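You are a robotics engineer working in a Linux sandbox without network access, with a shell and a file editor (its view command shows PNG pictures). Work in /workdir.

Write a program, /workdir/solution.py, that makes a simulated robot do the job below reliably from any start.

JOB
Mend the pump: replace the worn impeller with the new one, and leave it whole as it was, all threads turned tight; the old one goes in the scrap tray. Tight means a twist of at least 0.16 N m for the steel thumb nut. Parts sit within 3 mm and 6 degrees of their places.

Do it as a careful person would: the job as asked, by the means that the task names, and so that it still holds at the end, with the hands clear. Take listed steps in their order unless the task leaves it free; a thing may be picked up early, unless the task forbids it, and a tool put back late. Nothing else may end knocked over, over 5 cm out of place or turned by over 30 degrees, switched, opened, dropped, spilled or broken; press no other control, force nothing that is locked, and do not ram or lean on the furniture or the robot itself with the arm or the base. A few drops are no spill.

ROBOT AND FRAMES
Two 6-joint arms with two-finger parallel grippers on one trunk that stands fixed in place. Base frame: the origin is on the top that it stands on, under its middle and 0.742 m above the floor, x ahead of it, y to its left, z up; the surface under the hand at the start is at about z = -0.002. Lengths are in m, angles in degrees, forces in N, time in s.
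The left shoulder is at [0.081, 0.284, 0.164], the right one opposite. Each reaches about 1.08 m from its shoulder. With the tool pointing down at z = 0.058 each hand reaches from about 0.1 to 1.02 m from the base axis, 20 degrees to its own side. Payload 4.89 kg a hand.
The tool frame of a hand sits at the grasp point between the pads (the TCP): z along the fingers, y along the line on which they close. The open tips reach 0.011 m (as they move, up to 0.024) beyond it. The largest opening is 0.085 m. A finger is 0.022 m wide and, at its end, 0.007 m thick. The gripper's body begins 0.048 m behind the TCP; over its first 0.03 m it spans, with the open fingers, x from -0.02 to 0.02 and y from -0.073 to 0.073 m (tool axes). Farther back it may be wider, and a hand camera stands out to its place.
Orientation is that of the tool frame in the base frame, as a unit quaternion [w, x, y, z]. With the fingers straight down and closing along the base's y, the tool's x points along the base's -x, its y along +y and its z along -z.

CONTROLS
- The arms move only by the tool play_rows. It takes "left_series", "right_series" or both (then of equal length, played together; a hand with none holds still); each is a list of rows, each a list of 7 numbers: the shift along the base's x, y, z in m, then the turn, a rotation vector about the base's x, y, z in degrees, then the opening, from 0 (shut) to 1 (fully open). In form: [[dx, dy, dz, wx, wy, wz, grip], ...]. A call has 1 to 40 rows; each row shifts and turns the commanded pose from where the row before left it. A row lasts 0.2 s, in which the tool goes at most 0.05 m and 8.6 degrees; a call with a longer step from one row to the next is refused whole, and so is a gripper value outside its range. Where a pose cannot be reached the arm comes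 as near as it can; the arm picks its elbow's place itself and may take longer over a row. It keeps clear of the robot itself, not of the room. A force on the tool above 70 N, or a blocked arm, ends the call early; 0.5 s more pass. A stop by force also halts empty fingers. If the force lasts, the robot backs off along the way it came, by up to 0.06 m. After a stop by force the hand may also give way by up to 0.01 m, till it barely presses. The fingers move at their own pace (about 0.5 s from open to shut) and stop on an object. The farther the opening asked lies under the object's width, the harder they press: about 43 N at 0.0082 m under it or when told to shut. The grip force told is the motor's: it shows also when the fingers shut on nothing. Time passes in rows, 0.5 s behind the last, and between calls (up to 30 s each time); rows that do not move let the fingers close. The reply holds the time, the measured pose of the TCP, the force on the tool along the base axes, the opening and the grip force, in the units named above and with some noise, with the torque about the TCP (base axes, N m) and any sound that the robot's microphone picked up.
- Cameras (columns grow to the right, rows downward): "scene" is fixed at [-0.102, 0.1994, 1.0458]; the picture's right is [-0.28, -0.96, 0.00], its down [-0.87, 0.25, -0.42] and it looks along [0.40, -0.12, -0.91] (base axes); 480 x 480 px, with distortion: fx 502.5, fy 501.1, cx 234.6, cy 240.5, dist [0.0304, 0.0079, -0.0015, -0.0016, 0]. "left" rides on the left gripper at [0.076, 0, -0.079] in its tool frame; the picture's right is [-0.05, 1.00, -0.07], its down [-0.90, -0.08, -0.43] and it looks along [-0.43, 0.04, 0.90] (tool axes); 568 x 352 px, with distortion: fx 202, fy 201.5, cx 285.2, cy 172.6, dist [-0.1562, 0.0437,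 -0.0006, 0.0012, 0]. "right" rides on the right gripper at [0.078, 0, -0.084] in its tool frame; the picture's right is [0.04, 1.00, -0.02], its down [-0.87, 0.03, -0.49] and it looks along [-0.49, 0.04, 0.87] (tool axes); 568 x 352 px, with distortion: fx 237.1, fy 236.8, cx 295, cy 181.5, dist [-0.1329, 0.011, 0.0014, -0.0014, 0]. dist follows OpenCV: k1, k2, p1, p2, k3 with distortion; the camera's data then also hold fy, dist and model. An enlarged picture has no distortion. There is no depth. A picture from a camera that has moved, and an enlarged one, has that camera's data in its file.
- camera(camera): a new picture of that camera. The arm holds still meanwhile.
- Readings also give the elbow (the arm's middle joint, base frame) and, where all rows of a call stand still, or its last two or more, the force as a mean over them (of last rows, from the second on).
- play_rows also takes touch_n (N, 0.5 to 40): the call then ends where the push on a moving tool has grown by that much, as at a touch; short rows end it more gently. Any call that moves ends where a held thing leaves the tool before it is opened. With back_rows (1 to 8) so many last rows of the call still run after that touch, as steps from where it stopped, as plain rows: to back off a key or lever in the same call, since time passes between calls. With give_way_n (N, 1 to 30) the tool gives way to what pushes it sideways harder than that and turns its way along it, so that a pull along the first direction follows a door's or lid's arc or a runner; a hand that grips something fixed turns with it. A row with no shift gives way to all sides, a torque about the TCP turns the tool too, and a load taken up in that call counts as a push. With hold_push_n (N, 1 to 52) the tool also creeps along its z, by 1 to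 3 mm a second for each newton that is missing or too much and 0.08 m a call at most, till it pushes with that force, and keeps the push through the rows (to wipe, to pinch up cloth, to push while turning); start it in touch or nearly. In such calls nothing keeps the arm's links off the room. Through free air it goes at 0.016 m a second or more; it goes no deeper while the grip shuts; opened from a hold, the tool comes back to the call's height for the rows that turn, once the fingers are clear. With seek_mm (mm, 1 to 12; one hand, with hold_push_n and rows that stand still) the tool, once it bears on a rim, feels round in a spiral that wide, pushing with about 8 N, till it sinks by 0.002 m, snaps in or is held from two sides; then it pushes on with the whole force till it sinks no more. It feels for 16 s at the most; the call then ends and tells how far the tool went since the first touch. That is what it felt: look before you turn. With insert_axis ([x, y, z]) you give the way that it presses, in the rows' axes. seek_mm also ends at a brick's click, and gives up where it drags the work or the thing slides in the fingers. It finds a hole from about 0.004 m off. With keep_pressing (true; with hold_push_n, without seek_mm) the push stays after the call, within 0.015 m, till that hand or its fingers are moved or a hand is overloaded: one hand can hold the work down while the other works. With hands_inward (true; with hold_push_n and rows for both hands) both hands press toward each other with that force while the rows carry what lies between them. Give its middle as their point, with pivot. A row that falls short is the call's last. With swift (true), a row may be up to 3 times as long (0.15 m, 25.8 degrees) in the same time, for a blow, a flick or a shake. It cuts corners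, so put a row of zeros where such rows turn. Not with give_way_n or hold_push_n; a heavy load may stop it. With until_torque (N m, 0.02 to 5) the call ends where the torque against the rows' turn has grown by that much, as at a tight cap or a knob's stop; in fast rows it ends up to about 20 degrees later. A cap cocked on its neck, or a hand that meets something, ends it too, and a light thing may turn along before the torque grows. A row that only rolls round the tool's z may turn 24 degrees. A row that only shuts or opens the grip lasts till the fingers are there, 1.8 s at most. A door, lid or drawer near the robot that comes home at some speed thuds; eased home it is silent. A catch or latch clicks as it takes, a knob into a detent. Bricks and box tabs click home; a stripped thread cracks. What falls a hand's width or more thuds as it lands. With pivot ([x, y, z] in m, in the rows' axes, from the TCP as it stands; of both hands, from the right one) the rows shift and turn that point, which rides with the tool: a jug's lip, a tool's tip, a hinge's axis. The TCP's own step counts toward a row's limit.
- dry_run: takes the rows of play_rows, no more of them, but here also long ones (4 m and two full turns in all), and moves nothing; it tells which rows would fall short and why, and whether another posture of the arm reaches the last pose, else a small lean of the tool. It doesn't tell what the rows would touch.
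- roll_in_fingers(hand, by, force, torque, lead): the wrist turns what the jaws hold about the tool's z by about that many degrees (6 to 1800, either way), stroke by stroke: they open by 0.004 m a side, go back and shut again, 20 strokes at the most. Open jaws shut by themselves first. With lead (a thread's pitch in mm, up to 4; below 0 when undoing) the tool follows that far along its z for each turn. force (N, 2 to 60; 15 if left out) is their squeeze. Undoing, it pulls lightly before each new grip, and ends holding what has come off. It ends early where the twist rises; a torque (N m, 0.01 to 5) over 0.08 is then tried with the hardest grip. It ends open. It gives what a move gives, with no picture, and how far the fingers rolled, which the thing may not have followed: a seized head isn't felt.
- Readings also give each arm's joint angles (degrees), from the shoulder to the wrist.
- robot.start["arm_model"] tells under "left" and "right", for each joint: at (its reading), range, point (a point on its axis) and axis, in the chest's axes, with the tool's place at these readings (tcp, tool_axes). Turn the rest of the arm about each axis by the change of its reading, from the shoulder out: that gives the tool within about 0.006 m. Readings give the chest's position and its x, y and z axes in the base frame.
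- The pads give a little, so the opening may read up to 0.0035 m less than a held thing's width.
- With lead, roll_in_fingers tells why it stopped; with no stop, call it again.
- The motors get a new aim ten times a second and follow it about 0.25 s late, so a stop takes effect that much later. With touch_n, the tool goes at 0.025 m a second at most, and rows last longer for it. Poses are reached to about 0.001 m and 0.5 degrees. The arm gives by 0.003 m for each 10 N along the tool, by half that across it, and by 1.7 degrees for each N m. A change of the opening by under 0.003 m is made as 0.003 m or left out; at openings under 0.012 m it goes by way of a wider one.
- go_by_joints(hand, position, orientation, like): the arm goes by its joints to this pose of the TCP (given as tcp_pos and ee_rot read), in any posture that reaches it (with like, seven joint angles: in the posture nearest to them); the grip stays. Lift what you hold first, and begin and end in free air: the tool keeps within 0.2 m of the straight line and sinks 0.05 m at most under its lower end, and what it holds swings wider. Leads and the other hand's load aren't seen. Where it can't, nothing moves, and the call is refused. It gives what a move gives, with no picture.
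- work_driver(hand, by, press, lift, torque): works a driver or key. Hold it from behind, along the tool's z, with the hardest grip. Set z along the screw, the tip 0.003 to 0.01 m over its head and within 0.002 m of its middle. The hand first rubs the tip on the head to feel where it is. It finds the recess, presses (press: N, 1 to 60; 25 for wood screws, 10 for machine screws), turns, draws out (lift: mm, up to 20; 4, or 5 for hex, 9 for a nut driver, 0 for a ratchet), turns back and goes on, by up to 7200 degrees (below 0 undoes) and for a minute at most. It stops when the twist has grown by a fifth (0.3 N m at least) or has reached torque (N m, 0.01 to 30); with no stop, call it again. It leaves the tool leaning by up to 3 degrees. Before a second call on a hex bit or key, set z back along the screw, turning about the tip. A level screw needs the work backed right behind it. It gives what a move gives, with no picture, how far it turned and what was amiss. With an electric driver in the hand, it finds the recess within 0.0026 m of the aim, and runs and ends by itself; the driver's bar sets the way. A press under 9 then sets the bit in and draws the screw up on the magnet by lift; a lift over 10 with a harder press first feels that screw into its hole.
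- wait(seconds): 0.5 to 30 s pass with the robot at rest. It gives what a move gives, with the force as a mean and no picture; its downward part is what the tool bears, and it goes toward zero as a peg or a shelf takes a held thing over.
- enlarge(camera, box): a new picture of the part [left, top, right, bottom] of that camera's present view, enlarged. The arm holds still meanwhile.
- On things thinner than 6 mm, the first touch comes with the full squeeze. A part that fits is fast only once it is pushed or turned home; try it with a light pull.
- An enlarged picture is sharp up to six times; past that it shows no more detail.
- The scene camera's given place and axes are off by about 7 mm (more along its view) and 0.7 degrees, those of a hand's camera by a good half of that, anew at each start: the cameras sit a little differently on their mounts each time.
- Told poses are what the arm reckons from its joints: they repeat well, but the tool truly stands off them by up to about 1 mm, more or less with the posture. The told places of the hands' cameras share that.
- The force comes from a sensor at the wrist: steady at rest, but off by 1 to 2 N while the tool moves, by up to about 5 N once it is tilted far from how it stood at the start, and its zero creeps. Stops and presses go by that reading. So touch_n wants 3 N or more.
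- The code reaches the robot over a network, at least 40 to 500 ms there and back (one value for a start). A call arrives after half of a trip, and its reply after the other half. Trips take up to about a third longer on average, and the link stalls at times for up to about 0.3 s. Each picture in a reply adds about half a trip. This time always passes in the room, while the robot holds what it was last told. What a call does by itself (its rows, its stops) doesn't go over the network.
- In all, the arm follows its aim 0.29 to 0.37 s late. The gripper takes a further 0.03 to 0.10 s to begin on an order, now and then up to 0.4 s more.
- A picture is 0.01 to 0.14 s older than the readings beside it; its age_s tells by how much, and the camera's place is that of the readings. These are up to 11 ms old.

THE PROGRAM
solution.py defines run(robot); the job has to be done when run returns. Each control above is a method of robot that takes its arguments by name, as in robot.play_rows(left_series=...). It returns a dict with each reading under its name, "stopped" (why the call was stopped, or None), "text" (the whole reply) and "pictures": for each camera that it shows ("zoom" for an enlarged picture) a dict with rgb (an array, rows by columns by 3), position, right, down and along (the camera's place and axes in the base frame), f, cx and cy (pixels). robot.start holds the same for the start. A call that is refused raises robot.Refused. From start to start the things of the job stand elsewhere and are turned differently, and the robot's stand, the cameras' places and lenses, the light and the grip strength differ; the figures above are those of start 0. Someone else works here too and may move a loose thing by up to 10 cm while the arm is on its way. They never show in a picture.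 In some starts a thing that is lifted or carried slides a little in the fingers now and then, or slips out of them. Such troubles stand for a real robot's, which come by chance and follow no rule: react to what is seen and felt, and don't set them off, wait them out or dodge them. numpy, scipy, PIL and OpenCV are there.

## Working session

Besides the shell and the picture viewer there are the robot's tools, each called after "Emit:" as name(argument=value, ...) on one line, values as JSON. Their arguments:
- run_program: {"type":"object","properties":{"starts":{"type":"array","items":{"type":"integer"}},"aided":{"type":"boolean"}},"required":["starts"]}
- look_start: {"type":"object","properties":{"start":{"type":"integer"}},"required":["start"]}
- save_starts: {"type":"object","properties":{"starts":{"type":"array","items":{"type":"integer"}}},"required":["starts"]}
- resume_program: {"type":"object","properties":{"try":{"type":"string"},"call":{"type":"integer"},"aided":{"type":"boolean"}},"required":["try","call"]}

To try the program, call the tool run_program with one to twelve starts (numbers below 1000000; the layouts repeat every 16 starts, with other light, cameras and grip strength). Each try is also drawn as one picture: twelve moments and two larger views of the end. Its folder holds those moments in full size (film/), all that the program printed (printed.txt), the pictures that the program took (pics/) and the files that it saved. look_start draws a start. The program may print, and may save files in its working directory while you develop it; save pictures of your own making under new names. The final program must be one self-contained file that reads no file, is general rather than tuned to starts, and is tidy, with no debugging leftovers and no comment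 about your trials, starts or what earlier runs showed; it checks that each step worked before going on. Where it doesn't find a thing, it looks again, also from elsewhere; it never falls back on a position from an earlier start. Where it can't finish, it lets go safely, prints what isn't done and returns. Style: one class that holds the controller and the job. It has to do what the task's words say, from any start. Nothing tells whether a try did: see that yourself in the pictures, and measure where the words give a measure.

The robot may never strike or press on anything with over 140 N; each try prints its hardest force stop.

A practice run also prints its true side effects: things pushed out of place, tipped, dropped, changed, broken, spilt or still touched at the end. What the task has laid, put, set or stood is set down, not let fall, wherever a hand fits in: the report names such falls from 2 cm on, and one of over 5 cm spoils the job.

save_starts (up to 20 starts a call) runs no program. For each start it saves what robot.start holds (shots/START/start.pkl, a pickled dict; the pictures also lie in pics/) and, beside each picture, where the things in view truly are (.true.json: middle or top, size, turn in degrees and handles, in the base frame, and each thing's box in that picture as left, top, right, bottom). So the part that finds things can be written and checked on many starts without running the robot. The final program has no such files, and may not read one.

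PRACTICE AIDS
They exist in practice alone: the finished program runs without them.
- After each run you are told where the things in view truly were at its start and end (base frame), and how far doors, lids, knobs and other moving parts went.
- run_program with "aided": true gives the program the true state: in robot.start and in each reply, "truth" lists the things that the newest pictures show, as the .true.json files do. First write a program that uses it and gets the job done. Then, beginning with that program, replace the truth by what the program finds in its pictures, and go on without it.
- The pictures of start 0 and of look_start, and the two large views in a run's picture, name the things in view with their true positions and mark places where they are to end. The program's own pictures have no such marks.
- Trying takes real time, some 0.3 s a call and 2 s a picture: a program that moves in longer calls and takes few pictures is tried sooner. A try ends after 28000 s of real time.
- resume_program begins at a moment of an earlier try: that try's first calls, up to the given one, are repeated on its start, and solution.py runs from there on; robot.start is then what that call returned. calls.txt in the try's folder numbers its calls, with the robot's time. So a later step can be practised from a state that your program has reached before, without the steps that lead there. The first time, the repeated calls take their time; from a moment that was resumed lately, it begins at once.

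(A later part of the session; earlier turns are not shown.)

```bash
cd /workdir && wc -l my/sol.py && sed -n 1,480p my/sol.py
```

```text
1353 my/sol.py
"""Mends the drain pump: strips it, swaps the impeller and builds it up again.

A pose is [x, y, z, yaw, lean x, lean y]: the TCP in m, the bearing of the tool's x axis (the
camera's side) and a level rotation vector that leans the tool out of the vertical, in degrees.
The sizes of the pump's parts are nominal, and are scaled by the measured circle of its studs.
"""
from functools import lru_cache
from types import SimpleNamespace

import cv2
import numpy as np
from scipy import ndimage, optimize
from scipy.spatial.transform import Rotation

UP = np.array([0.0, 0.0, 1.0])
SIDE = {"left": 1, "right": -1}
OTHER = {"left": "right", "right": "left"}
WIDEST = 0.085
FINGER_GAP = 0.005
ELBOW_OVERHANG = 0.08
GIVE_PER_N = np.array([0.00012, 0.00012, 0.00027])

STUD_CIRCLE = 0.055
STUD_TOP = 0.1275
SHAFT_TOP = 0.099
EAR_DEPTH = 0.0298
EAR_THICKNESS = 0.005
EAR_HOLE = [(0.0033, 0, 0)]
VANE_DEPTH = 0.002
THREAD_PITCH_MM = 0.8
THREAD_LENGTH = 0.0043
TIGHT_NM = 0.24
PRESS_N = 52
TRAY_HALF = np.array([0.065, 0.055])
TRAY_RIM = 0.03
TRAY_FLOOR = 0.004

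# width: where it is gripped; depth: of the fingertips under its top; seat: its top over the bench when
# fitted; flats: angle between two ways to grip it; rings: edges of its top face as (radius, side on
# which the face ends, number of knurls); body: cylinders as (radius, from, to), measured down from its
# top; circles: its other round edges as (radius, distance from its top).
SHAPES = {
    "nut": dict(radius=0.012, height=0.0138, width=0.0228, depth=0.0105, seat=0.1275, flats=20,
                rings=[(0.00405, -1, 0), (0.011, 1, 18)], body=[(0.0115, 0, 0.0095), (0.0067, 0.0095, 0.0136)],
                circles=[(0.0033, 0), (0.0034, 0.0136)]),
    "housing": dict(radius=0.068, height=0.074, width=0.0306, depth=0.024, seat=0.1435, flats=120,
                    rings=[(0.012, 0, 0)], body=[(0.015, 0, 0.03), (0.0312, 0.03, 0.074)],
                    circles=[(0.012, 0), (0.028, 0.074)]),
    "cap": dict(radius=0.008, height=0.0138, width=0.0155, depth=0.0105, seat=0.1045, flats=30,
                rings=[(0.0077, 1, 0)], body=[(0.0079, 0.0019, 0.0138)],
                circles=[(0.0079, 0.0058), (0.0036, 0.0138)]),
    "impeller": dict(radius=0.0225, height=0.016, width=0.0442, depth=0.0122, seat=0.0905, flats=60,
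                     rings=[(0.0033, 0, 0), (0.00675, 0, 0)], body=[(0.00675, 0, 0.014), (0.0225, 0.014, 0.016)],
                     circles=[(0.0033, 0), (0.0037, 0.016)]),
}

CELL = 0.003
CELLS = np.stack(np.meshgrid(np.arange(-0.15, 0.7, CELL), np.arange(-0.66, 0.66, CELL), indexing="ij"), -1)

# Where the camera stands and what it looks at in a survey; y counts toward the hand's own side.
SURVEY = [((0.34, 0.33), (0.30, 0.48)), ((0.30, 0.27), (0.22, 0.25)), ((0.17, 0.17), (0.20, 0.15)),
          ((0.32, 0.10), (0.25, 0.02)), ((0.17, 0.00), (0.20, -0.08)), ((0.32, -0.05), (0.25, -0.16)),
          ((0.20, -0.07), (0.22, -0.32)), ((0.30, -0.12), (0.30, -0.46))]


# ---------------------------------------------------------------- geometry

def bearing(angle):
    """Level unit vectors at the given angles."""
    angle = np.radians(angle)
    return np.stack([np.cos(angle), np.sin(angle), 0 * angle], -1)


def angle_of(vector):
    return np.degrees(np.arctan2(vector[1], vector[0]))


def wrap(angle, period=360):
    return (angle + period / 2) % period - period / 2


def apart(a, b):
    """Level distance between points."""
    return np.linalg.norm(np.asarray(a)[..., :2] - np.asarray(b)[..., :2], axis=-1)


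def unit(vector):
    return vector / np.linalg.norm(vector)


def frame_along(way):
    """Three axes, as rows, of which the last points the given way."""
    first = unit(np.cross(way, [0.61, 0.79, 0.05]))
    return np.array([first, np.cross(unit(way), first), unit(way)])


def pose_at(point, yaw, nod=0.0):
    """A pose whose fingers swing toward the camera's side by nod."""
    return np.array([*point, yaw, *(nod * bearing(yaw - 90)[:2])], float)


def shifted(pose, shift):
    return pose + np.r_[shift, 0, 0, 0]


def at_height(place, z):
    return np.r_[place[:2], z, place[3:]]


def axes_of(pose):
    upright = np.column_stack([bearing(pose[3]), bearing(pose[3] - 90), -UP])
    return Rotation.from_rotvec([pose[4], pose[5], 0], degrees=True).as_matrix() @ upright


def tip_reach(opening):
    """How far the fingertips stand beyond the TCP."""
    return np.sqrt(0.057 ** 2 - (opening / 2 - 0.0062) ** 2) - 0.033


def arm_joints(pose, base, side):
    """The three joints of the wrist and the elbow, when the tool of the arm that stands at base has a pose."""
    upper_arm, forearm, wrist_link, sideways = 0.425, 0.392, 0.1, 0.133
    shoulder, along = at_height(base, 0.164), axes_of(pose)[:, 2]
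    last = pose[:3] - 0.242 * along
    level = np.sqrt(max(apart(last, shoulder) ** 2 - sideways ** 2, 1e-6))
    ahead = bearing(angle_of(last - shoulder) + side * angle_of([level, sideways]))
    leftward = np.cross(UP, ahead)
    middle = last + wrist_link * unit(np.cross(leftward, along))
    first = middle + side * 0.127 * leftward
    span = np.linalg.norm(first - shoulder)
    bend = np.arccos(np.clip((upper_arm ** 2 + span ** 2 - forearm ** 2) / (2 * upper_arm * span), -1, 1))
    lift = np.arctan2((first - shoulder) @ UP, (first - shoulder) @ ahead) + bend
    return np.array([last, middle, first, shoulder + upper_arm * (np.cos(lift) * ahead + np.sin(lift) * UP)])


@lru_cache(maxsize=None)
def hand_points(opening):
    """Points on the underside of the gripper and its camera, in the tool's frame."""
    inner, tip = opening / 2, tip_reach(opening)
    knuckle = 0.065 + 0.1 * opening
    # x from, x to, |y| from, |y| to, z
    slabs = [(-0.011, 0.011, inner, inner + 0.008, tip), (-0.011, 0.011, inner, inner + 0.014, tip - 0.006),
             (-0.014, 0.014, inner, inner + 0.02, tip - 0.037), (-0.014, 0.014, inner, inner + 0.035, tip - 0.042),
             (-0.02, 0.02, 0, inner + 0.014, tip - 0.056), (-0.02, 0.02, 0, 0.043, -0.048),
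             (-0.009, 0.009, 0.03, (inner + 0.035 + knuckle) / 2, tip - 0.047), (-0.009, 0.009, 0.04, knuckle, -0.04),
             (-0.055, -0.029, 0, 0.019, -0.084), (0.062, 0.108, 0, 0.025, -0.074), (0.03, 0.062, 0, 0.012, -0.1),
             (-0.038, 0.038, 0, 0.014, -0.1), (-0.028, 0.028, 0, 0.028, -0.1)]
    return np.array([(x, side * y, z) for x0, x1, y0, y1, z in slabs for side in (-1, 1)
                     for x in np.linspace(x0, x1, 2 + int((x1 - x0) / 0.008))
                     for y in np.linspace(y0, y1, 2 + int((y1 - y0) / 0.008))])


def cells_at(z):
    return np.dstack([CELLS, np.full(CELLS.shape[:2], z)])


def read_map(chart, points):
    index = np.round((np.asarray(points)[..., :2] - CELLS[0, 0]) / CELL).astype(int)
    index = np.clip(index, 0, np.array(chart.shape) - 1)
    return chart[index[..., 0], index[..., 1]]


def disc(radius):
    return cv2.getStructuringElement(cv2.MORPH_ELLIPSE, (2 * int(round(radius)) + 1,) * 2)


def outside_tray(points, centre, yaw):
    """How far points lie outside the tray's outline; below zero inside it."""
    offset = np.asarray(points)[..., :2] - centre[:2]
    return (np.abs(offset @ bearing(np.array([yaw, yaw + 90]))[:, :2].T) - TRAY_HALF).max(-1)


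def meeting_point(rays):
    """The point nearest to rays given as (eye, point on the ray)."""
    left, right = np.zeros((3, 3)), np.zeros(3)
    for eye, point in rays:
        way = point - eye
        across = (np.eye(3) - np.outer(way, way) / (way @ way)) / (way @ way)
        left, right = left + across, right + across @ eye
    return np.linalg.solve(left, right)


# ---------------------------------------------------------------- pictures

def camera_axes(picture):
    return np.column_stack([picture["right"], picture["down"], picture["along"]])


def seen_from(picture, position, axes):
    return dict(picture, position=position, right=axes[:, 0], down=axes[:, 1], along=axes[:, 2])


def in_frame(picture, origin, axes):
    """The picture with its camera's place given in another frame."""
    return seen_from(picture, axes.T @ (picture["position"] - origin), axes.T @ camera_axes(picture))


def remounted(picture, error):
    """The picture with its camera shifted and turned, in its own axes, by a mounting error."""
    axes = camera_axes(picture)
    return seen_from(picture, picture["position"] + axes @ error[:3],
                     axes @ Rotation.from_rotvec(error[3:]).as_matrix())


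def project(picture, points):
    """Pixels of points; those that the lens cannot show land far outside the picture."""
    local = (np.asarray(points, float) - picture["position"]) @ camera_axes(picture)
    depth = np.maximum(local[..., 2], 1e-6)
    x, y = local[..., 0] / depth, local[..., 1] / depth
    k1, k2, p1, p2, k3 = picture.get("dist", np.zeros(5))
    r2 = np.minimum(x * x + y * y, 1.7)
    gain = 1 + r2 * (k1 + r2 * (k2 + r2 * k3))
    x, y = np.clip(x, -9, 9), np.clip(y, -9, 9)
    u = x * gain + 2 * p1 * x * y + p2 * (r2 + 2 * x * x)
    v = y * gain + 2 * p2 * x * y + p1 * (r2 + 2 * y * y)
    return np.stack([picture["cx"] + picture["f"] * u, picture["cy"] + picture.get("fy", picture["f"]) * v], -1)


def sample(image, picture, points, border=cv2.BORDER_CONSTANT):
    pixels = project(picture, points).astype(np.float32)
    return cv2.remap(np.float32(image), pixels[..., 0], pixels[..., 1], cv2.INTER_LINEAR, borderMode=border)


def in_view(picture, points, margin=0):
    pixels = project(picture, points)
    return ((pixels >= margin) & (pixels <= np.array(picture["rgb"].shape[1::-1]) - 1 - margin)).all(-1)


def pixel_size(picture, point):
    return float((point - picture["position"]) @ picture["along"] / picture["f"])


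def level_grid(centre, half, step):
    ticks = np.arange(-np.ceil(half / step), np.ceil(half / step) + 1) * step
    x, y = np.meshgrid(ticks, ticks, indexing="ij")
    return np.dstack([x, y, 0 * x]) + centre


def correlate(image, kernel):
    return cv2.filter2D(np.float32(image), -1, np.float32(kernel), borderType=cv2.BORDER_CONSTANT)


def log_colours(picture):
    return np.log(cv2.GaussianBlur(np.float32(picture["rgb"]), (0, 0), 1.2) + 6)


def tones(picture, blur):
    return cv2.GaussianBlur(np.sqrt(np.float32(picture["rgb"]) + 8), (0, 0), blur)


def redness(picture):
    colours = log_colours(picture)
    return np.clip(1.5 * (colours[..., 0] - colours[..., 1] - 0.3), 0, 1)


def bench_masks(pictures):
    """For each picture, the pixels that show the bare green bench."""
    green = np.float32([-0.7, 1, -0.3])
    middle = level_grid([0.24, 0, 0], 0.45, 0.008)[40:-40]
    tints = []
    for picture in pictures:
        colours = log_colours(picture)
        probes = sample(colours, picture, middle)[in_view(picture, middle)]
        order = np.argsort(probes @ green)
        tints.append(colours - np.median(probes[order[int(0.6 * len(order)):]], 0))
    greys = np.concatenate([tint[tint[..., 1] > -0.3] @ green for tint in tints])
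    grey = np.median(np.append(greys[(greys < -0.11) & (greys > -0.4)], -0.2))
    masks = []
    for tint in tints:
        paleness = tint @ green / grey
        possible = (tint[..., 1] > -1.3) & (tint[..., 1] - tint[..., 2] > -0.25)
        smooth = ndimage.gaussian_gradient_magnitude(tint[..., 1], 1) < 0.025
        sure = ndimage.binary_opening(possible & (paleness < 0.45), iterations=2)
        likely = ndimage.binary_opening(possible & smooth & (paleness < 0.7), iterations=2)
        masks.append(ndimage.binary_propagation(sure, mask=sure | likely))
    return masks


def find_tray(pictures, z):
    """Score, middle and yaw of the red tray whose rim is at height z."""
    cells = cells_at(z)
    count = sum(in_view(picture, cells) for picture in pictures)
    red = sum(sample(redness(picture), picture, cells) for picture in pictures) / np.maximum(count, 1)
    patch = level_grid(np.zeros(3), 0.11, CELL)
    best = (-1.0, None, 0)
    for yaw in range(0, 180, 5):
        outside = outside_tray(patch, np.zeros(2), yaw)
        inner, outer = (outside < 0) & (outside > -0.025), (outside > 0) & (outside < 0.015)
        score = correlate(red, inner / inner.sum() - outer / outer.sum())
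        at = np.unravel_index(score.argmax(), score.shape)
        if score[at] > best[0]:
            best = (score[at], cells[at], yaw)
    return best


def edge_field(picture, centre, half, step):
    """Edges on a level patch, as complex numbers of at most unit size at twice the gradient's angle."""
    grid = level_grid(centre, half, step)
    image = tones(picture, max(0.7, 0.6 * step / pixel_size(picture, centre)))
    patch = sample(image, picture, grid, cv2.BORDER_REPLICATE)
    doubled = (((cv2.Scharr(patch, -1, 0, 1) + 1j * cv2.Scharr(patch, -1, 1, 0)) / 32) ** 2).mean(2)
    return grid, doubled / (np.abs(doubled) + 0.15 ** 2)


def ring_score(field, radius):
    """For each place of an edge field, how much of a circle is seen around it."""
    ticks = np.arange(-int(radius + 4), int(radius + 4) + 1.0)
    offset = ticks[:, None] + 1j * ticks
    weight = np.exp(-0.5 * ((np.abs(offset) - radius) / 0.8) ** 2)
    kernel = weight / weight.sum() * np.exp(2j * np.angle(offset))
    return correlate(field.real, kernel.real) + correlate(field.imag, kernel.imag)


def rings_score(field, radii):
    scores = [ring_score(field, radius) for radius in radii]
    return (np.mean(scores, 0) + np.min(scores, 0)) / 2


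def find_face(picture, guess, rings, scale, reach, spread=0.04):
    """Finds a level face with the given rings within reach of a guess, at the height of the guess."""
    radii = scale * np.array([ring[0] for ring in rings])
    step = max(min(radii.min() / 14, 0.0003), 0.8 * pixel_size(picture, guess))
    grid, field = edge_field(picture, guess, reach + 1.3 * radii.max(), step)
    best = (-1.0, guess, 1.0)
    for size in 1 + np.linspace(-spread, spread, 1 + 2 * int(np.ceil(spread * radii.max() / step))):
        score = np.where(apart(grid, guess) <= reach, rings_score(field, radii * size / step), -1)
        at = np.unravel_index(score.argmax(), score.shape)
        if score[at] > best[0]:
            best = (score[at], grid[at], size)
    centre, fitted, fit = fit_face(picture, best[1], rings, radii * best[2])
    return SimpleNamespace(score=best[0], fit=fit, centre=centre, size=fitted.sum() / radii.sum(),
                           ray=(picture["position"], centre))


def fit_face(picture, centre, rings, radii):
    """Fits rings to the edges near them; gives their middle, their radii and the share that fits."""
    pixel = pixel_size(picture, centre)
    image = tones(picture, 0.7)
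    angles = np.arange(0.0, 360.0, 2.0)
    outward = bearing(angles)
    for band in (0.0006 + 1.5 * pixel, 0.0004 + pixel):
        terms, offsets = [], []
        for k, (_, side, knurls) in enumerate(rings):
            along = (side or 1) * np.arange(-band - pixel, band + pixel, pixel / 4)
            points = centre + outward[:, None] * (radii[k] + along)[:, None]
            profile = sample(image, picture, points, cv2.BORDER_REPLICATE)
            slope = ndimage.gaussian_filter1d(profile, 2, axis=1, order=1, mode="nearest")
            slope = 4 * np.sqrt((slope ** 2).mean(2))
            floor = np.maximum(0.1, (0.2 if side else 0.95) * slope[:, 1:-1].max(1, keepdims=True))
            peak = (slope[:, 1:-1] >= slope[:, :-2]) & (slope[:, 1:-1] > slope[:, 2:]) & (slope[:, 1:-1] > floor)
            term = np.zeros((len(angles), 2 + 3 * len(rings)))
            term[:, :2], term[:, 2 + 3 * k] = outward[:, :2], 1
            if knurls:
                term[:, 3 + 3 * k:5 + 3 * k] = bearing(knurls * angles)[:, :2]
            terms.append(term[peak.any(1)])
            offsets.append(along[1:-1][peak.argmax(1)][peak.any(1)])
        terms, offsets = np.vstack(terms), np.concatenate(offsets)
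        weight = np.ones(len(offsets))
        for width in (band, band / 2, 1.5 * pixel, pixel, pixel):
            weighted = terms.T * weight ** 2
            change = np.linalg.solve(weighted @ terms + 0.5 * np.eye(len(weighted)), weighted @ offsets)
            weight = np.clip(1 - ((offsets - terms @ change) / max(width, 0.0002)) ** 2, 0, 1)
        centre, radii = centre + np.r_[change[:2], 0], radii + change[2::3]
    return centre, radii, weight.sum() / len(angles) / len(rings)


def read_field(field, offsets):
    """Values of a square patch at offsets from its middle, in cells."""
    index = np.moveaxis(offsets[..., :2], -1, 0) + (len(field) - 1) / 2
    return ndimage.map_coordinates(field, index, order=1)


def find_vanes(picture, top, scale):
    """Score and bearing of the six vanes of an impeller."""
    step = max(0.0002, 0.8 * pixel_size(picture, top))
    _, field = edge_field(picture, top - UP * VANE_DEPTH * scale, 0.025 * scale, step)
    angles = np.arange(0.0, 360.0, 0.5)
    spokes = bearing(angles) * np.linspace(0.009, 0.021, 25)[:, None, None]
    flanks = [read_field(field, (spokes + side * 0.001 * bearing(angles + 90)) * scale / step) for side in (-1, 1)]
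    score = -(np.mean(flanks, (0, 1)) * np.exp(-2j * np.radians(angles))).real.reshape(6, -1).mean(0)
    return score.max(), angles[score.argmax()]


def find_ears(picture, top, scale):
    """Score of the three holes of a loose housing, and the bearing of the one opposite its outlet."""
    step = max(0.0003, 0.8 * pixel_size(picture, top))
    _, field = edge_field(picture, top - UP * EAR_DEPTH * scale, 0.063 * scale, step)
    holes = ndimage.maximum_filter(ring_score(field, EAR_HOLE[0][0] * scale / step), int(0.003 / step) | 1)
    angles = np.arange(0.0, 360.0, 0.25)
    score = read_field(holes, bearing(angles) * STUD_CIRCLE * scale / step).reshape(3, -1).mean(0)
    score = ndimage.gaussian_filter1d(score, 4, mode="wrap")
    return score.max(), ear_opposite_outlet(picture, top, scale, angles[score.argmax()])


def ear_opposite_outlet(picture, top, scale, ear):
    colours = log_colours(picture)
    deck = top + scale * (0.025 * bearing(np.arange(0, 360, 10.0)) - UP * EAR_DEPTH)
    plastic = np.median(sample(colours, picture, deck[None])[0], 0)
    ears = ear + np.array([0, 120, 240])
    pipes = top - scale * (bearing(ears)[:, None] * np.linspace(0.046, 0.058, 12)[:, None] + UP * 0.043)
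    unlike = np.median(sample(colours, picture, pipes), 1) - plastic
    return wrap(ears[(np.abs(unlike[:, 1]) + 4 * np.abs(unlike[:, 0] - unlike[:, 1])).argmin()])


def find_nuts(picture, guess):
    """Score and rough places of three nuts that stand evenly round a middle near the guess."""
    step = max(0.0005, 0.8 * pixel_size(picture, guess))
    grid, field = edge_field(picture, guess, 0.1, step)
    middles = level_grid(np.zeros(3), 0.021, 0.0015).reshape(-1, 1, 1, 3)
    spokes = STUD_CIRCLE * bearing(np.arange(0, 360, 1.5).reshape(3, -1))
    best = (-1.0, None)
    for size in np.arange(0.82, 1.25, 0.025):
        nuts = rings_score(field, [ring[0] * size / step for ring in SHAPES["nut"]["rings"]])
        places = middles + spokes * size
        score = read_field(ndimage.maximum_filter(nuts, 3), places / step).mean(1)
        middle, turn = np.unravel_index(score.argmax(), score.shape)
        if score.max() > best[0]:
            best = (score.max(), guess + places[middle, :, turn])
    return best


def outline(part, axis):
    """The edges that show of a part seen along z: their offsets from its middle, and weights for an edge field."""
    across = unit(np.cross(axis, UP) + 1e-9)
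    frame = np.array([across, np.cross(axis, across), axis])
    circles = np.vstack([part.circles, part.body[:, :2], part.body[:, ::2]])
    spokes = bearing(np.arange(0, 360, 9.0))
    sides = spokes[::5 if part.kind == "nut" else 20]
    flanks = np.array([(x * radius, y * radius, -start - share * (end - start), (end - start) / part.height)
                       for radius, start, end in part.body for x, y, _ in sides for share in np.arange(1, 8) / 8])
    points = np.vstack([*(circles[:, :1, None] * spokes - circles[:, 1:, None] * UP), flanks[:, :3]])
    tangents = np.vstack([np.tile(np.cross(UP, spokes), (len(circles), 1)), flanks[:, 3:] * UP]) @ frame @ [1, 1j, 0]
    x, y, z = points.T[..., None] - frame[:, 2, None, None] * np.geomspace(0.0005, 2 * part.radius, 24)
    hidden = np.any([(x * x + y * y < (radius - 0.0002) ** 2) & (-z > start) & (-z < end)
                     for radius, start, end in part.body], (0, 2))
    weights = (-tangents.conj() ** 2 / (np.abs(tangents) + 1e-9))[~hidden]
    offsets = (points[~hidden] + UP * part.height / 2) @ frame
    return offsets[:, :2], weights / np.sqrt(np.abs(weights).sum() * 20 * len(circles))


def find_lying(pictures, part, places):
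    """Score, middle and axis of a part that lies anyhow, with its middle near one of the places."""
    centre, span = places.mean(0), part.body[:, 0].max()
    half = np.linalg.norm(places - centre, axis=1).max() + 1.6 * span
    coarse, fine = span / 14, min(span / 25, 0.0005)
    views = []
    for picture in pictures:
        frame = frame_along(centre - picture["position"])
        facing = in_frame(picture, centre, frame.T)
        views.append(SimpleNamespace(frame=frame, distance=-facing["position"][2],
                                     coarse=ndimage.gaussian_filter(edge_field(facing, 0 * UP, half, coarse)[1], 0.7),
                                     fine=edge_field(facing, 0 * UP, half, fine)[1]))

    def rough_scores(view, axis):
        offsets, weights = outline(part, view.frame @ axis)
        kernel = np.zeros((49, 49), complex)
        np.add.at(kernel, tuple(np.round(offsets.T / coarse).astype(int) + 24), weights)
        chart = correlate(view.coarse.real, kernel.real) - correlate(view.coarse.imag, kernel.imag)
        local = (places - centre) @ view.frame.T
        return read_field(cv2.dilate(chart, disc(1)), local / (1 + local[:, 2:] / view.distance) / coarse)

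    def score(view, x):
        middle = view.frame @ x[:3] * span
        offsets, weights = outline(part, view.frame @ unit(x[3:]))
        return (read_field(view.fine, (middle[:2] + offsets) / (1 + middle[2] / view.distance) / fine) @ weights).real

    def refined(x, effort):
        return optimize.minimize(lambda x: -np.mean([score(view, x) for view in views]), x, method="Nelder-Mead",
                                 options=dict(initial_simplex=x + 0.1 * np.eye(7, 6), maxfev=effort))

    rise = np.linspace(-1, 1, 300)[:, None]
    axes = bearing(137.508 * np.arange(300)) * np.sqrt(1 - rise ** 2) + UP * rise
    scores = np.array([sum(rough_scores(view, axis) for view in views) for axis in axes])
    fits = []
    for _ in range(8):
        way, place = np.unravel_index(scores.argmax(), scores.shape)
        scores[np.abs(axes @ axes[way]) > 0.9] = -1
        fits += [refined(np.r_[(places[place] - centre) / span, sign * axes[way]], 70) for sign in (1, -1)]
    fits = [refined(fit.x, 200) for fit in sorted(fits, key=lambda fit: fit.fun)[:3]]
    best = min(fits, key=lambda fit: fit.fun)
```

```bash
cd /workdir && sed -n 480,930p my/sol.py
```

```text
    best = min(fits, key=lambda fit: fit.fun)
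    return -best.fun, centre + best.x[:3] * span, unit(best.x[3:])


def fit_mount(sightings, places):
    """The camera's mounting error and the places that best explain (index, picture, point) sightings."""
    index = np.array([sighting[0] for sighting in sightings])
    eyes = np.array([picture["position"] for _, picture, _ in sightings])
    axes = np.array([camera_axes(picture) for _, picture, _ in sightings])
    local = np.array([sighting[2] for sighting in sightings])

    def misfit(x):
        ways = np.einsum("nij,nj->ni", axes, Rotation.from_rotvec(x[3:6]).apply(local))
        offsets = x[6:].reshape(-1, 3)[index] - eyes - axes @ x[:3]
        misses = (ways * offsets[:, 2:] / ways[:, 2:] - offsets)[:, :2]
        return np.r_[misses.ravel() / 1e-4, x[:3] / 0.005, x[3:6] / 0.01, (x[6:] - places.ravel()) / 0.03]

    result = optimize.least_squares(misfit, np.r_[np.zeros(6), places.ravel()], loss="soft_l1", x_scale=1e-3)
    return result.x[:6], result.x[6:].reshape(-1, 3), np.median(np.abs(result.fun[:2 * len(index)])) * 1e-4


class PumpRepair:
    """The controller and the job.

    A LookupError means that a thing is not where it was thought to be, so that the step can be
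    tried anew; a RuntimeError ends the job.
    """

    def __init__(self, robot):
        self.robot = robot
        self.readings = dict(robot.start)
        self.hand = "right"
        self.aim = {hand: self.pose(hand) for hand in SIDE}
        self.jaws = {hand: WIDEST for hand in SIDE}
        self.base = {hand: np.array(robot.start["arm_model"][hand]["point"][0]) for hand in SIDE}
        self.lens = {hand: in_frame(robot.start["pictures"][hand], self.aim[hand][:3], axes_of(self.aim[hand]))
                     for hand in SIDE}
        self.mount_error = {hand: np.zeros(6) for hand in SIDE}
        self.bench_end = {hand: abs(self.base[hand][1]) + 0.07 for hand in SIDE}
        self.idle_force = np.zeros(3)
        self.views = []
        self.terrain = np.full(CELLS.shape[:2], 0.3, np.float32)
        self.bare = np.zeros(CELLS.shape[:2], bool)
        self.bench, self.scale = 0.0, 1.0
        self.axis, self.studs, self.pump_yaw, self.tray = None, None, 0.0, None
        self.measured = {}
        self.parts = []
        self.held = None

    # ------------------------------------------------------------ moving

    def call(self, control, **arguments):
        reply = getattr(self.robot, control)(**arguments)
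        self.readings.update(reply)
        return reply

    def pose(self, hand=None):
        hand = hand or self.hand
        axes = Rotation.from_quat(np.roll(self.readings[hand + "_ee_rot"], -1)).as_matrix()
        lean = Rotation.align_vectors([axes[:, 2]], [-UP])[0]
        joints = self.readings[hand + "_joint angles"]
        wound = 180 + SIDE[hand] * (joints[6] - joints[0])
        yaw = wound + wrap(angle_of(lean.inv().apply(axes[:, 0])) - wound)
        return np.r_[self.readings[hand + "_tcp_pos"], yaw, lean.as_rotvec(degrees=True)[:2]]

    def opening(self):
        return self.readings[self.hand + "_opening"]

    def force(self):
        return np.array(self.readings[self.hand + "_force"]) - self.idle_force

    def outward(self, turn):
        """The yaw that has the camera turned by so much from the trunk toward the hand's own side."""
        return 180.0 - SIDE[self.hand] * turn

    def rows(self, path):
        grip = float(np.clip(self.jaws[self.hand] / WIDEST, 0, 1))
        return [[*(b - a)[:3].tolist(),
                 *Rotation.from_matrix(axes_of(b) @ axes_of(a).T).as_rotvec(degrees=True).tolist(), grip]
                for a, b in zip(path, path[1:])]

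    def path(self, poses, step, turn):
        path = [self.aim[self.hand]]
        for pose in poses:
            change = pose - path[-1]
            count = max(1, np.linalg.norm(change[:3]) / step, (abs(change[3]) + np.linalg.norm(change[4:])) / turn)
            path += list(np.linspace(path[-1], pose, int(np.ceil(count)) + 1)[1:])
        return path

    def play(self, *poses, step=0.045, still=0, **options):
        """Plays a path through the poses; gives the reason if it was stopped."""
        path = self.path(poses, step, 8.3)
        rows = self.rows(path + path[-1:] * still)
        for first in range(0, len(rows), 40):
            stopped = self.call("play_rows", **{self.hand + "_series": rows[first:first + 40]}, **options)["stopped"]
            if stopped:
                break
        self.aim[self.hand] = self.pose() if stopped else path[-1]
        if "hold_push_n" in options:
            self.aim[self.hand] = shifted(self.pose(), -self.force() * GIVE_PER_N)
        self.check_hold(stopped)
        return stopped

    def check_hold(self, stopped):
        part = self.held
        if part and ("left the tool" in (stopped or "") or self.opening() < part.pinch - 0.004):
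            self.held, part.place = None, "lost"
            part.top = self.pose()[:3]
            raise LookupError(f"the {part.name} slipped out of the fingers")

    def move(self, *poses, step=0.045, still=0):
        """Goes through free air, and makes sure that it arrives."""
        for _ in range(4):
            stopped = self.play(*poses, step=step, still=still)
            if stopped and "left the tool" not in stopped:
                raise RuntimeError(f"the arm was stopped on its way ({stopped})")
            error = self.pose() - poses[-1]
            if np.linalg.norm(error[:3]) < 0.0018 and np.linalg.norm(error[3:]) < 1.2:
                return
            self.aim[self.hand], poses = self.pose(), poses[-1:]
        raise RuntimeError("the arm cannot reach a pose that the job needs")

    def settle(self, pose, within=0.0007, step=0.01):
        """Goes to a pose and works the joints' slack out of its level position and its turn."""
        self.move(pose, step=step)
        for slack in np.linspace(1, 1.8, 12):
            error = pose - self.pose()
            if np.linalg.norm(error[:2]) < slack * within and np.abs(error[3:]).max() < slack * 0.4:
                break
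            self.play(self.aim[self.hand] + error * [0.6, 0.6, 0, 0.6, 0.5, 0.5])
        self.play(still=3)
        self.idle_force = np.array(self.readings[self.hand + "_force"])

    def grip(self, opening):
        self.jaws[self.hand] = opening
        self.play(still=2)

    def lower(self, z, touch, step=0.001):
        """Sinks toward a height till the push has grown by touch; tells whether it did."""
        if not self.play(at_height(self.aim[self.hand], z), step=step, touch_n=touch) and self.pose()[2] < z + 0.0025:
            return False
        self.aim[self.hand] = self.pose()
        return True

    def feed(self, z, push):
        """Pushes down step by step, giving way sideways, till a height or a force is reached."""
        for _ in range(30):
            force = self.force()
            if force[2] > push or self.pose()[2] < z:
                break
            sideways = 0.0001 * (force[:2] - np.clip(force[:2], -1.5, 1.5))
            self.play(shifted(self.aim[self.hand], [*sideways, -min(0.0002 * push, 0.003)]), still=2)
        self.relax()

    def relax(self):
        """Gives way to what pushes the tool."""
        for _ in range(4):
            self.play(still=3)
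            if np.linalg.norm(self.force()) < 3:
                break
            self.play(shifted(self.aim[self.hand], self.force() * GIVE_PER_N), step=0.003)
        self.aim[self.hand] = self.pose()

    def reaches(self, *poses):
        """Whether the arm can follow the poses, and keep its elbow off a wall behind the bench's end."""
        path, side = self.path(poses, 0.15, 45), SIDE[self.hand]
        path = path[:-1:len(path) // 38 + 1] + path[-1:]
        outmost = [side * arm_joints(pose, self.base[self.hand], side)[-1, 1] for pose in path]
        if max(outmost) > max(self.bench_end[self.hand] + ELBOW_OVERHANG, outmost[0] + 0.003):
            return False
        try:
            return "fall short" not in self.robot.dry_run(**{self.hand + "_series": self.rows(path)})["text"]
        except self.robot.Refused:
            return False

    def stand_back(self):
        """Takes the hand up and over to its own side."""
        rest = pose_at([0.44, SIDE[self.hand] * 0.3, 0.46], 180)
        self.move(at_height(self.aim[self.hand], rest[2]), rest)

    def change_hand(self):
        """Goes on with the other hand, and with the pump's place as that hand has measured it."""
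        self.stand_back()
        self.hand = OTHER[self.hand]
        if self.studs is not None:
            studs = self.measured[self.hand]
            self.bench += (studs - self.studs)[:, 2].mean()
            self.studs, self.axis = studs, studs.mean(0)

    def hand_over(self, reason):
        """Breaks the step off, so that the other hand can try it."""
        if self.held:
            self.put_aside(shared=True)
        if OTHER[self.hand] in self.measured:
            self.change_hand()
        raise LookupError(reason)

    # ------------------------------------------------------------ what is in the way

    def height(self, nominal):
        return self.bench + nominal * self.scale

    def obstacles(self, margin, skip=None):
        """Heights of everything on the bench, widened by a margin; -1 where it is bare."""
        heights = self.terrain.copy()

        def add(mask, z):
            heights[mask] = np.maximum(heights[mask], z)

        add(apart(CELLS, [0, 0]) < 0.055, 0.06)
        add((np.abs(CELLS[..., 1]) < 0.026) & (CELLS[..., 0] < 0.072), 0.113)
        if self.axis is not None:
            add(apart(CELLS, self.axis) < 0.085 * self.scale, -0.5)
            add(apart(CELLS, self.axis) < 0.065 * self.scale, self.height(0.072))
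            for stud in self.studs:
                add(apart(CELLS, stud) < 0.005 * self.scale, self.height(STUD_TOP))
        if self.tray:
            outside = outside_tray(CELLS, *self.tray)
            add(outside < 0, -0.5)
            add((outside < 0) & (outside > -0.005), self.bench + TRAY_RIM)
        for part in self.parts:
            if part is not skip and part.place in ("pump", "bench"):
                if part.kind == "housing":
                    add(apart(CELLS, part.top) < part.radius, part.top[2] - EAR_DEPTH * self.scale)
                add(apart(CELLS, part.top) < part.width / 2 + CELL / 2, part.top[2])
        return cv2.dilate(heights, disc(margin / CELL))

    def clearance(self, heights, pose, opening):
        points = pose[:3] + hand_points(round(opening, 3)) @ axes_of(pose).T
        return (points[:, 2] - read_map(heights, points)).min()

    def free_view(self, heights, pose, point):
        ray = np.linspace(point + UP * 0.004, pose[:3] + axes_of(pose) @ self.lens[self.hand]["position"], 60)
        return (read_map(heights, ray) < ray[:, 2]).all()

    def route(self, goal):
        """Poses that lead over everything on the way to the goal; a load is carried no higher than it has to be."""
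        start, heights = self.aim[self.hand], self.obstacles(0.015)
        path = self.path([at_height(goal, start[2])], 0.02 if self.held else 0.04, 8)
        needs = [pose[2] + 0.012 - self.clearance(heights, pose, max(self.opening(), self.jaws[self.hand]))
                 for pose in path]
        if self.held:
            load = self.held.radius * bearing(np.arange(0, 360, 20.0)) * np.linspace(0, 1, 5)[:, None, None]
            floors = [max(read_map(heights, pose[:3] + load).max() + 0.018, self.bench + 0.04) for pose in path]
            needs = np.maximum(needs, np.array(floors) + self.held.height + self.held.offset[2])
        needs = np.r_[start[2], ndimage.maximum_filter1d(needs, 3), goal[2]]
        levels = np.minimum(np.maximum.accumulate(needs), np.maximum.accumulate(needs[::-1])[::-1])
        return [at_height(pose, z if self.held else needs.max()) for pose, z in zip(path, levels[1:])] + [goal]

    def travel(self, goal, still=0):
        self.move(*self.route(goal), step=0.03 if self.held else 0.045, still=still)

    def workable(self, poses, part, opening, margins):
        """The poses at which the hand fits and which it reaches, those with the widest margin first."""
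        tried = set()
        for margin in margins:
            heights = self.obstacles(margin, part)
            for index, pose in enumerate(poses):
                if index not in tried and len(tried) < 80 and self.clearance(heights, pose, opening) > 0.001:
                    tried.add(index)
                    if self.reaches(*self.route(pose)):
                        yield pose

    def first_in_reach(self, poses, part):
        pose = next((pose for pose in poses if self.reaches(*self.route(pose))), None)
        if pose is None:
            self.hand_over(f"the {part.name}'s place is out of reach")
        return pose

    # ------------------------------------------------------------ looking

    def snap(self, centre, half):
        """An enlarged picture of a level square, as the robot reckons that its camera stands."""
        pose, lens = self.pose(), self.lens[self.hand]
        rim = centre + bearing(np.arange(0, 360, 22.5)) * np.r_[np.broadcast_to(half, 2), 0]
        pixels = project(remounted(lens, self.mount_error[self.hand]), (rim - pose[:3]) @ axes_of(pose))
        size = np.array(lens["rgb"].shape[1::-1])
        low = np.clip(pixels.min(0), 0, size - 56)
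        high = np.clip(pixels.max(0), 56, size)
        grow = np.maximum(56 - (high - low), 0) / 2
        box = np.r_[np.maximum(low - grow, 0), np.minimum(high + grow, size)]
        return self.robot.enlarge(camera=self.hand, box=[int(edge) for edge in box])["pictures"]["zoom"]

    def look(self, centre, half):
        return remounted(self.snap(centre, half), self.mount_error[self.hand])

    def eye_pose(self, eye, yaw, nod):
        pose = pose_at(eye, yaw, nod)
        return shifted(pose, -axes_of(pose) @ self.lens[self.hand]["position"])

    def survey(self, nudge=0.0):
        """Looks over the whole bench, and maps where it is bare."""
        pictures = []
        for (x, y), (target_x, target_y) in SURVEY:
            nod = 13 + np.degrees(np.arctan2(target_y - y, 0.48))
            pose = self.eye_pose([x + nudge, SIDE[self.hand] * y, 0.48], self.outward(90), nod)
            self.move(at_height(self.aim[self.hand], max(pose[2], self.aim[self.hand][2])), pose, still=2)
            pictures.append(self.snap(np.array([target_x, SIDE[self.hand] * target_y, 0]), (0.32, 0.15)))
        self.views = [(self.hand, *view) for view in zip(pictures, bench_masks(pictures))]
        self.map_bench()

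    def pictures(self):
        return [remounted(picture, self.mount_error[hand]) for hand, picture, _ in self.views]

    def empty_at(self, z):
        """Cells through which, at that height, the bare bench was seen."""
        cells = cells_at(z)
        return np.any([sample(view[2], picture, cells) > 0.5 for view, picture in zip(self.views, self.pictures())], 0)

    def map_bench(self):
        """Finds the tray, and takes what else is large for a board that leans away from the robot."""
        score, *tray = find_tray(self.pictures(), self.bench + TRAY_RIM - 0.005)
        self.tray = tray if score > 0.35 else None
        self.bare = self.empty_at(self.bench)
        rows = (CELLS[:, 0, 0] > 0.2) & (CELLS[:, 0, 0] < 0.45)
        for hand, side in SIDE.items():
            ends = np.where(self.bare[rows], side * CELLS[rows, :, 1], 0).max(1)
            slope = np.clip(np.polyfit(CELLS[rows, 0, 0], ends, 1)[0], -0.1, 0.1)
            self.bench_end[hand] = max(self.bench_end[hand], np.median(ends - slope * CELLS[rows, 0, 0]))
        unknown = ~self.bare & (CELLS[..., 0] > 0.17)
        if self.axis is not None:
            unknown &= apart(CELLS, self.axis) > 0.09
        if self.tray:
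            unknown &= outside_tray(CELLS, *self.tray) > 0.008
        large = cv2.morphologyEx(np.uint8(unknown), cv2.MORPH_OPEN, np.ones((1, 51), np.uint8))
        large = (cv2.dilate(large, disc(0.04 / CELL)) > 0) & unknown
        rise = ndimage.maximum_filter1d(np.cumsum(large, 0), 41, axis=1) * CELL * 1.7
        self.terrain = np.float32(np.where(large, np.minimum(rise, 0.3), -1))

    def vantages(self, point, yaw, skip=None):
        """Moves the camera to one place after another from which it has a free view of a point."""
        heights, eyes = self.obstacles(0.006, skip), []
        z = max(point[2] + 0.17, self.height(0.26))
        for offset, nod in ((0.078, 0), (0.0, 15), (0.14, 0)):
            for turn in (90, -90, 0, 45, -45, 135, -135):
                eye = at_height(point + offset * bearing(yaw + turn), z)
                pose = self.eye_pose(eye, yaw + turn, nod)
                if (abs(pose[3] - self.outward(110)) <= 125 and all(apart(eye, other) > 0.07 for other in eyes)
                        and self.free_view(heights, pose, point)
                        and self.clearance(heights, pose, self.opening()) > 0.005 and self.reaches(*self.route(pose))):
                    eyes.append(eye)
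                    self.travel(pose, still=2)
                    yield

    def face_of(self, part, guess, reach):
        """Takes a picture of a part that stands upright; gives its top face, or None."""
        picture = self.look(guess, part.radius + reach)
        face = find_face(picture, guess, part.rings, self.scale, reach)
        face.picture = picture
        good = face.score > 0.4 and face.fit > 0.4 and abs(face.size - 1) < 0.06
        if good and part.kind == "impeller":
            good = find_vanes(picture, face.centre, self.scale)[0] > 0.35
        return face if good else None

    def sight(self, part, reach=0.012):
        """Measures from two sides where an upright part stands; tells whether it is there."""
        faces, misses, guess = [], 0, part.top
        for _ in self.vantages(part.top, self.outward(60), part):
            face = self.face_of(part, guess, 0.006 if faces else reach)
            if face:
                faces.append(face)
                guess = face.centre
            misses += not face
            if len(faces) == 2 or misses == 3:
                break
        if len(faces) < 2:
            return False
        part.rays = [face.ray for face in faces]
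        top = meeting_point(part.rays)
        if abs(top[2] - part.top[2]) > 0.006:
            return False
        part.top = top
        finder = {"impeller": find_vanes, "housing": find_ears}.get(part.kind)
        if finder:
            part.yaw = max(finder(face.picture, top, self.scale) for face in faces)[1]
        return True

    def strays(self, part):
        """Places of things on the bench that are not accounted for, the likeliest for the part first."""
        solid = ~self.empty_at(self.bench + 0.004)
        solid &= apart(CELLS, self.axis) > 0.066 * self.scale
        for base in self.base.values():
            solid |= apart(CELLS, base) < 0.14
        if self.tray:
            solid &= outside_tray(CELLS, *self.tray) > 0.004
        for other in self.parts:
            if other is not part and other.place == "bench":
                solid &= apart(CELLS, other.top) > other.radius + 0.004
        radius = 0.035 if part.kind == "housing" else part.radius
        distance = apart(level_grid(np.zeros(3), radius + 0.02, CELL), [0, 0])
        inner, outer = distance < radius, (distance > radius + 0.005) & (distance < radius + 0.015)
        score = correlate(solid, inner / inner.sum() - outer / outer.sum())
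        for _ in range(4):
            at = np.unravel_index(score.argmax(), score.shape)
            if score[at] < 0.4:
                return
            score[apart(CELLS, CELLS[at]) < radius + 0.01] = -1
            yield np.r_[CELLS[at], self.bench + part.height]

    def find(self, part):
        """Finds a loose part where it was last seen, or else anywhere on the bench."""
        if part.place == "bench" and self.sight(part):
            return
        if part.place == "lost" and apart(part.top, self.home(part)) < 0.008:
            for rise in (0.003, 0.013):
                part.top = self.home(part) + UP * rise
                if self.sight(part):
                    part.place = "pump"
                    return
        for nudge in ((None,) if part.place == "unseen" else ()) + (0.0, 0.04):
            part.place = "lost"
            if nudge is not None:
                self.survey(nudge)
            for part.top in self.strays(part):
                if self.sight(part, 0.016):
                    part.place = "bench"
                    return
        self.hand_over(f"the {part.name} cannot be found")

    # ------------------------------------------------------------ measuring the pump

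    def find_pump(self):
        """Rough places of the tops of the pump's three nuts, and a picture of it from above."""
        distance = apart(level_grid(np.zeros(3), 0.11, CELL), [0, 0])
        inner, outer = distance < 0.06, (distance > 0.085) & (distance < 0.105)
        for nudge in (0.0, 0.04):
            self.survey(nudge)
            score = correlate(~self.empty_at(0.065), inner / inner.sum() - outer / outer.sum())
            score[CELLS[..., 0] < 0.09] = -1
            if self.tray:
                score[outside_tray(CELLS, *self.tray) < 0.02] = -1
            for _ in range(3):
                peak = CELLS[np.unravel_index(score.argmax(), score.shape)]
                near = apart(CELLS, peak) < 0.06
                guess = np.r_[CELLS[near & (score > score.max() - 0.03)].mean(0), STUD_TOP]
                score[near] = -1
                pose = self.eye_pose(at_height(guess + 0.03 * bearing(self.outward(90)), 0.46), self.outward(90), 15)
                if self.reaches(pose):
                    self.move(pose, still=2)
                    picture = self.snap(guess, 0.09)
                    quality, nuts = find_nuts(picture, guess)
                    if quality > 0.35:
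                        return nuts, picture
        raise RuntimeError("the pump cannot be found")

    def calibrate(self, nuts):
        """Views the nuts from all round, which tells both their places and how the camera is mounted."""
        sightings, miss = [], np.inf
        self.jaws[self.hand] = 0.06
        # the TCP's shift ahead and toward its own side, its height, the camera's turn and the nod
        for ahead, aside, z, turn, nod in ((0, -0.04, 0.33, 90, 15), (0, 0, 0.31, 200, 0), (0, 0.05, 0.2, 195, 0),
```

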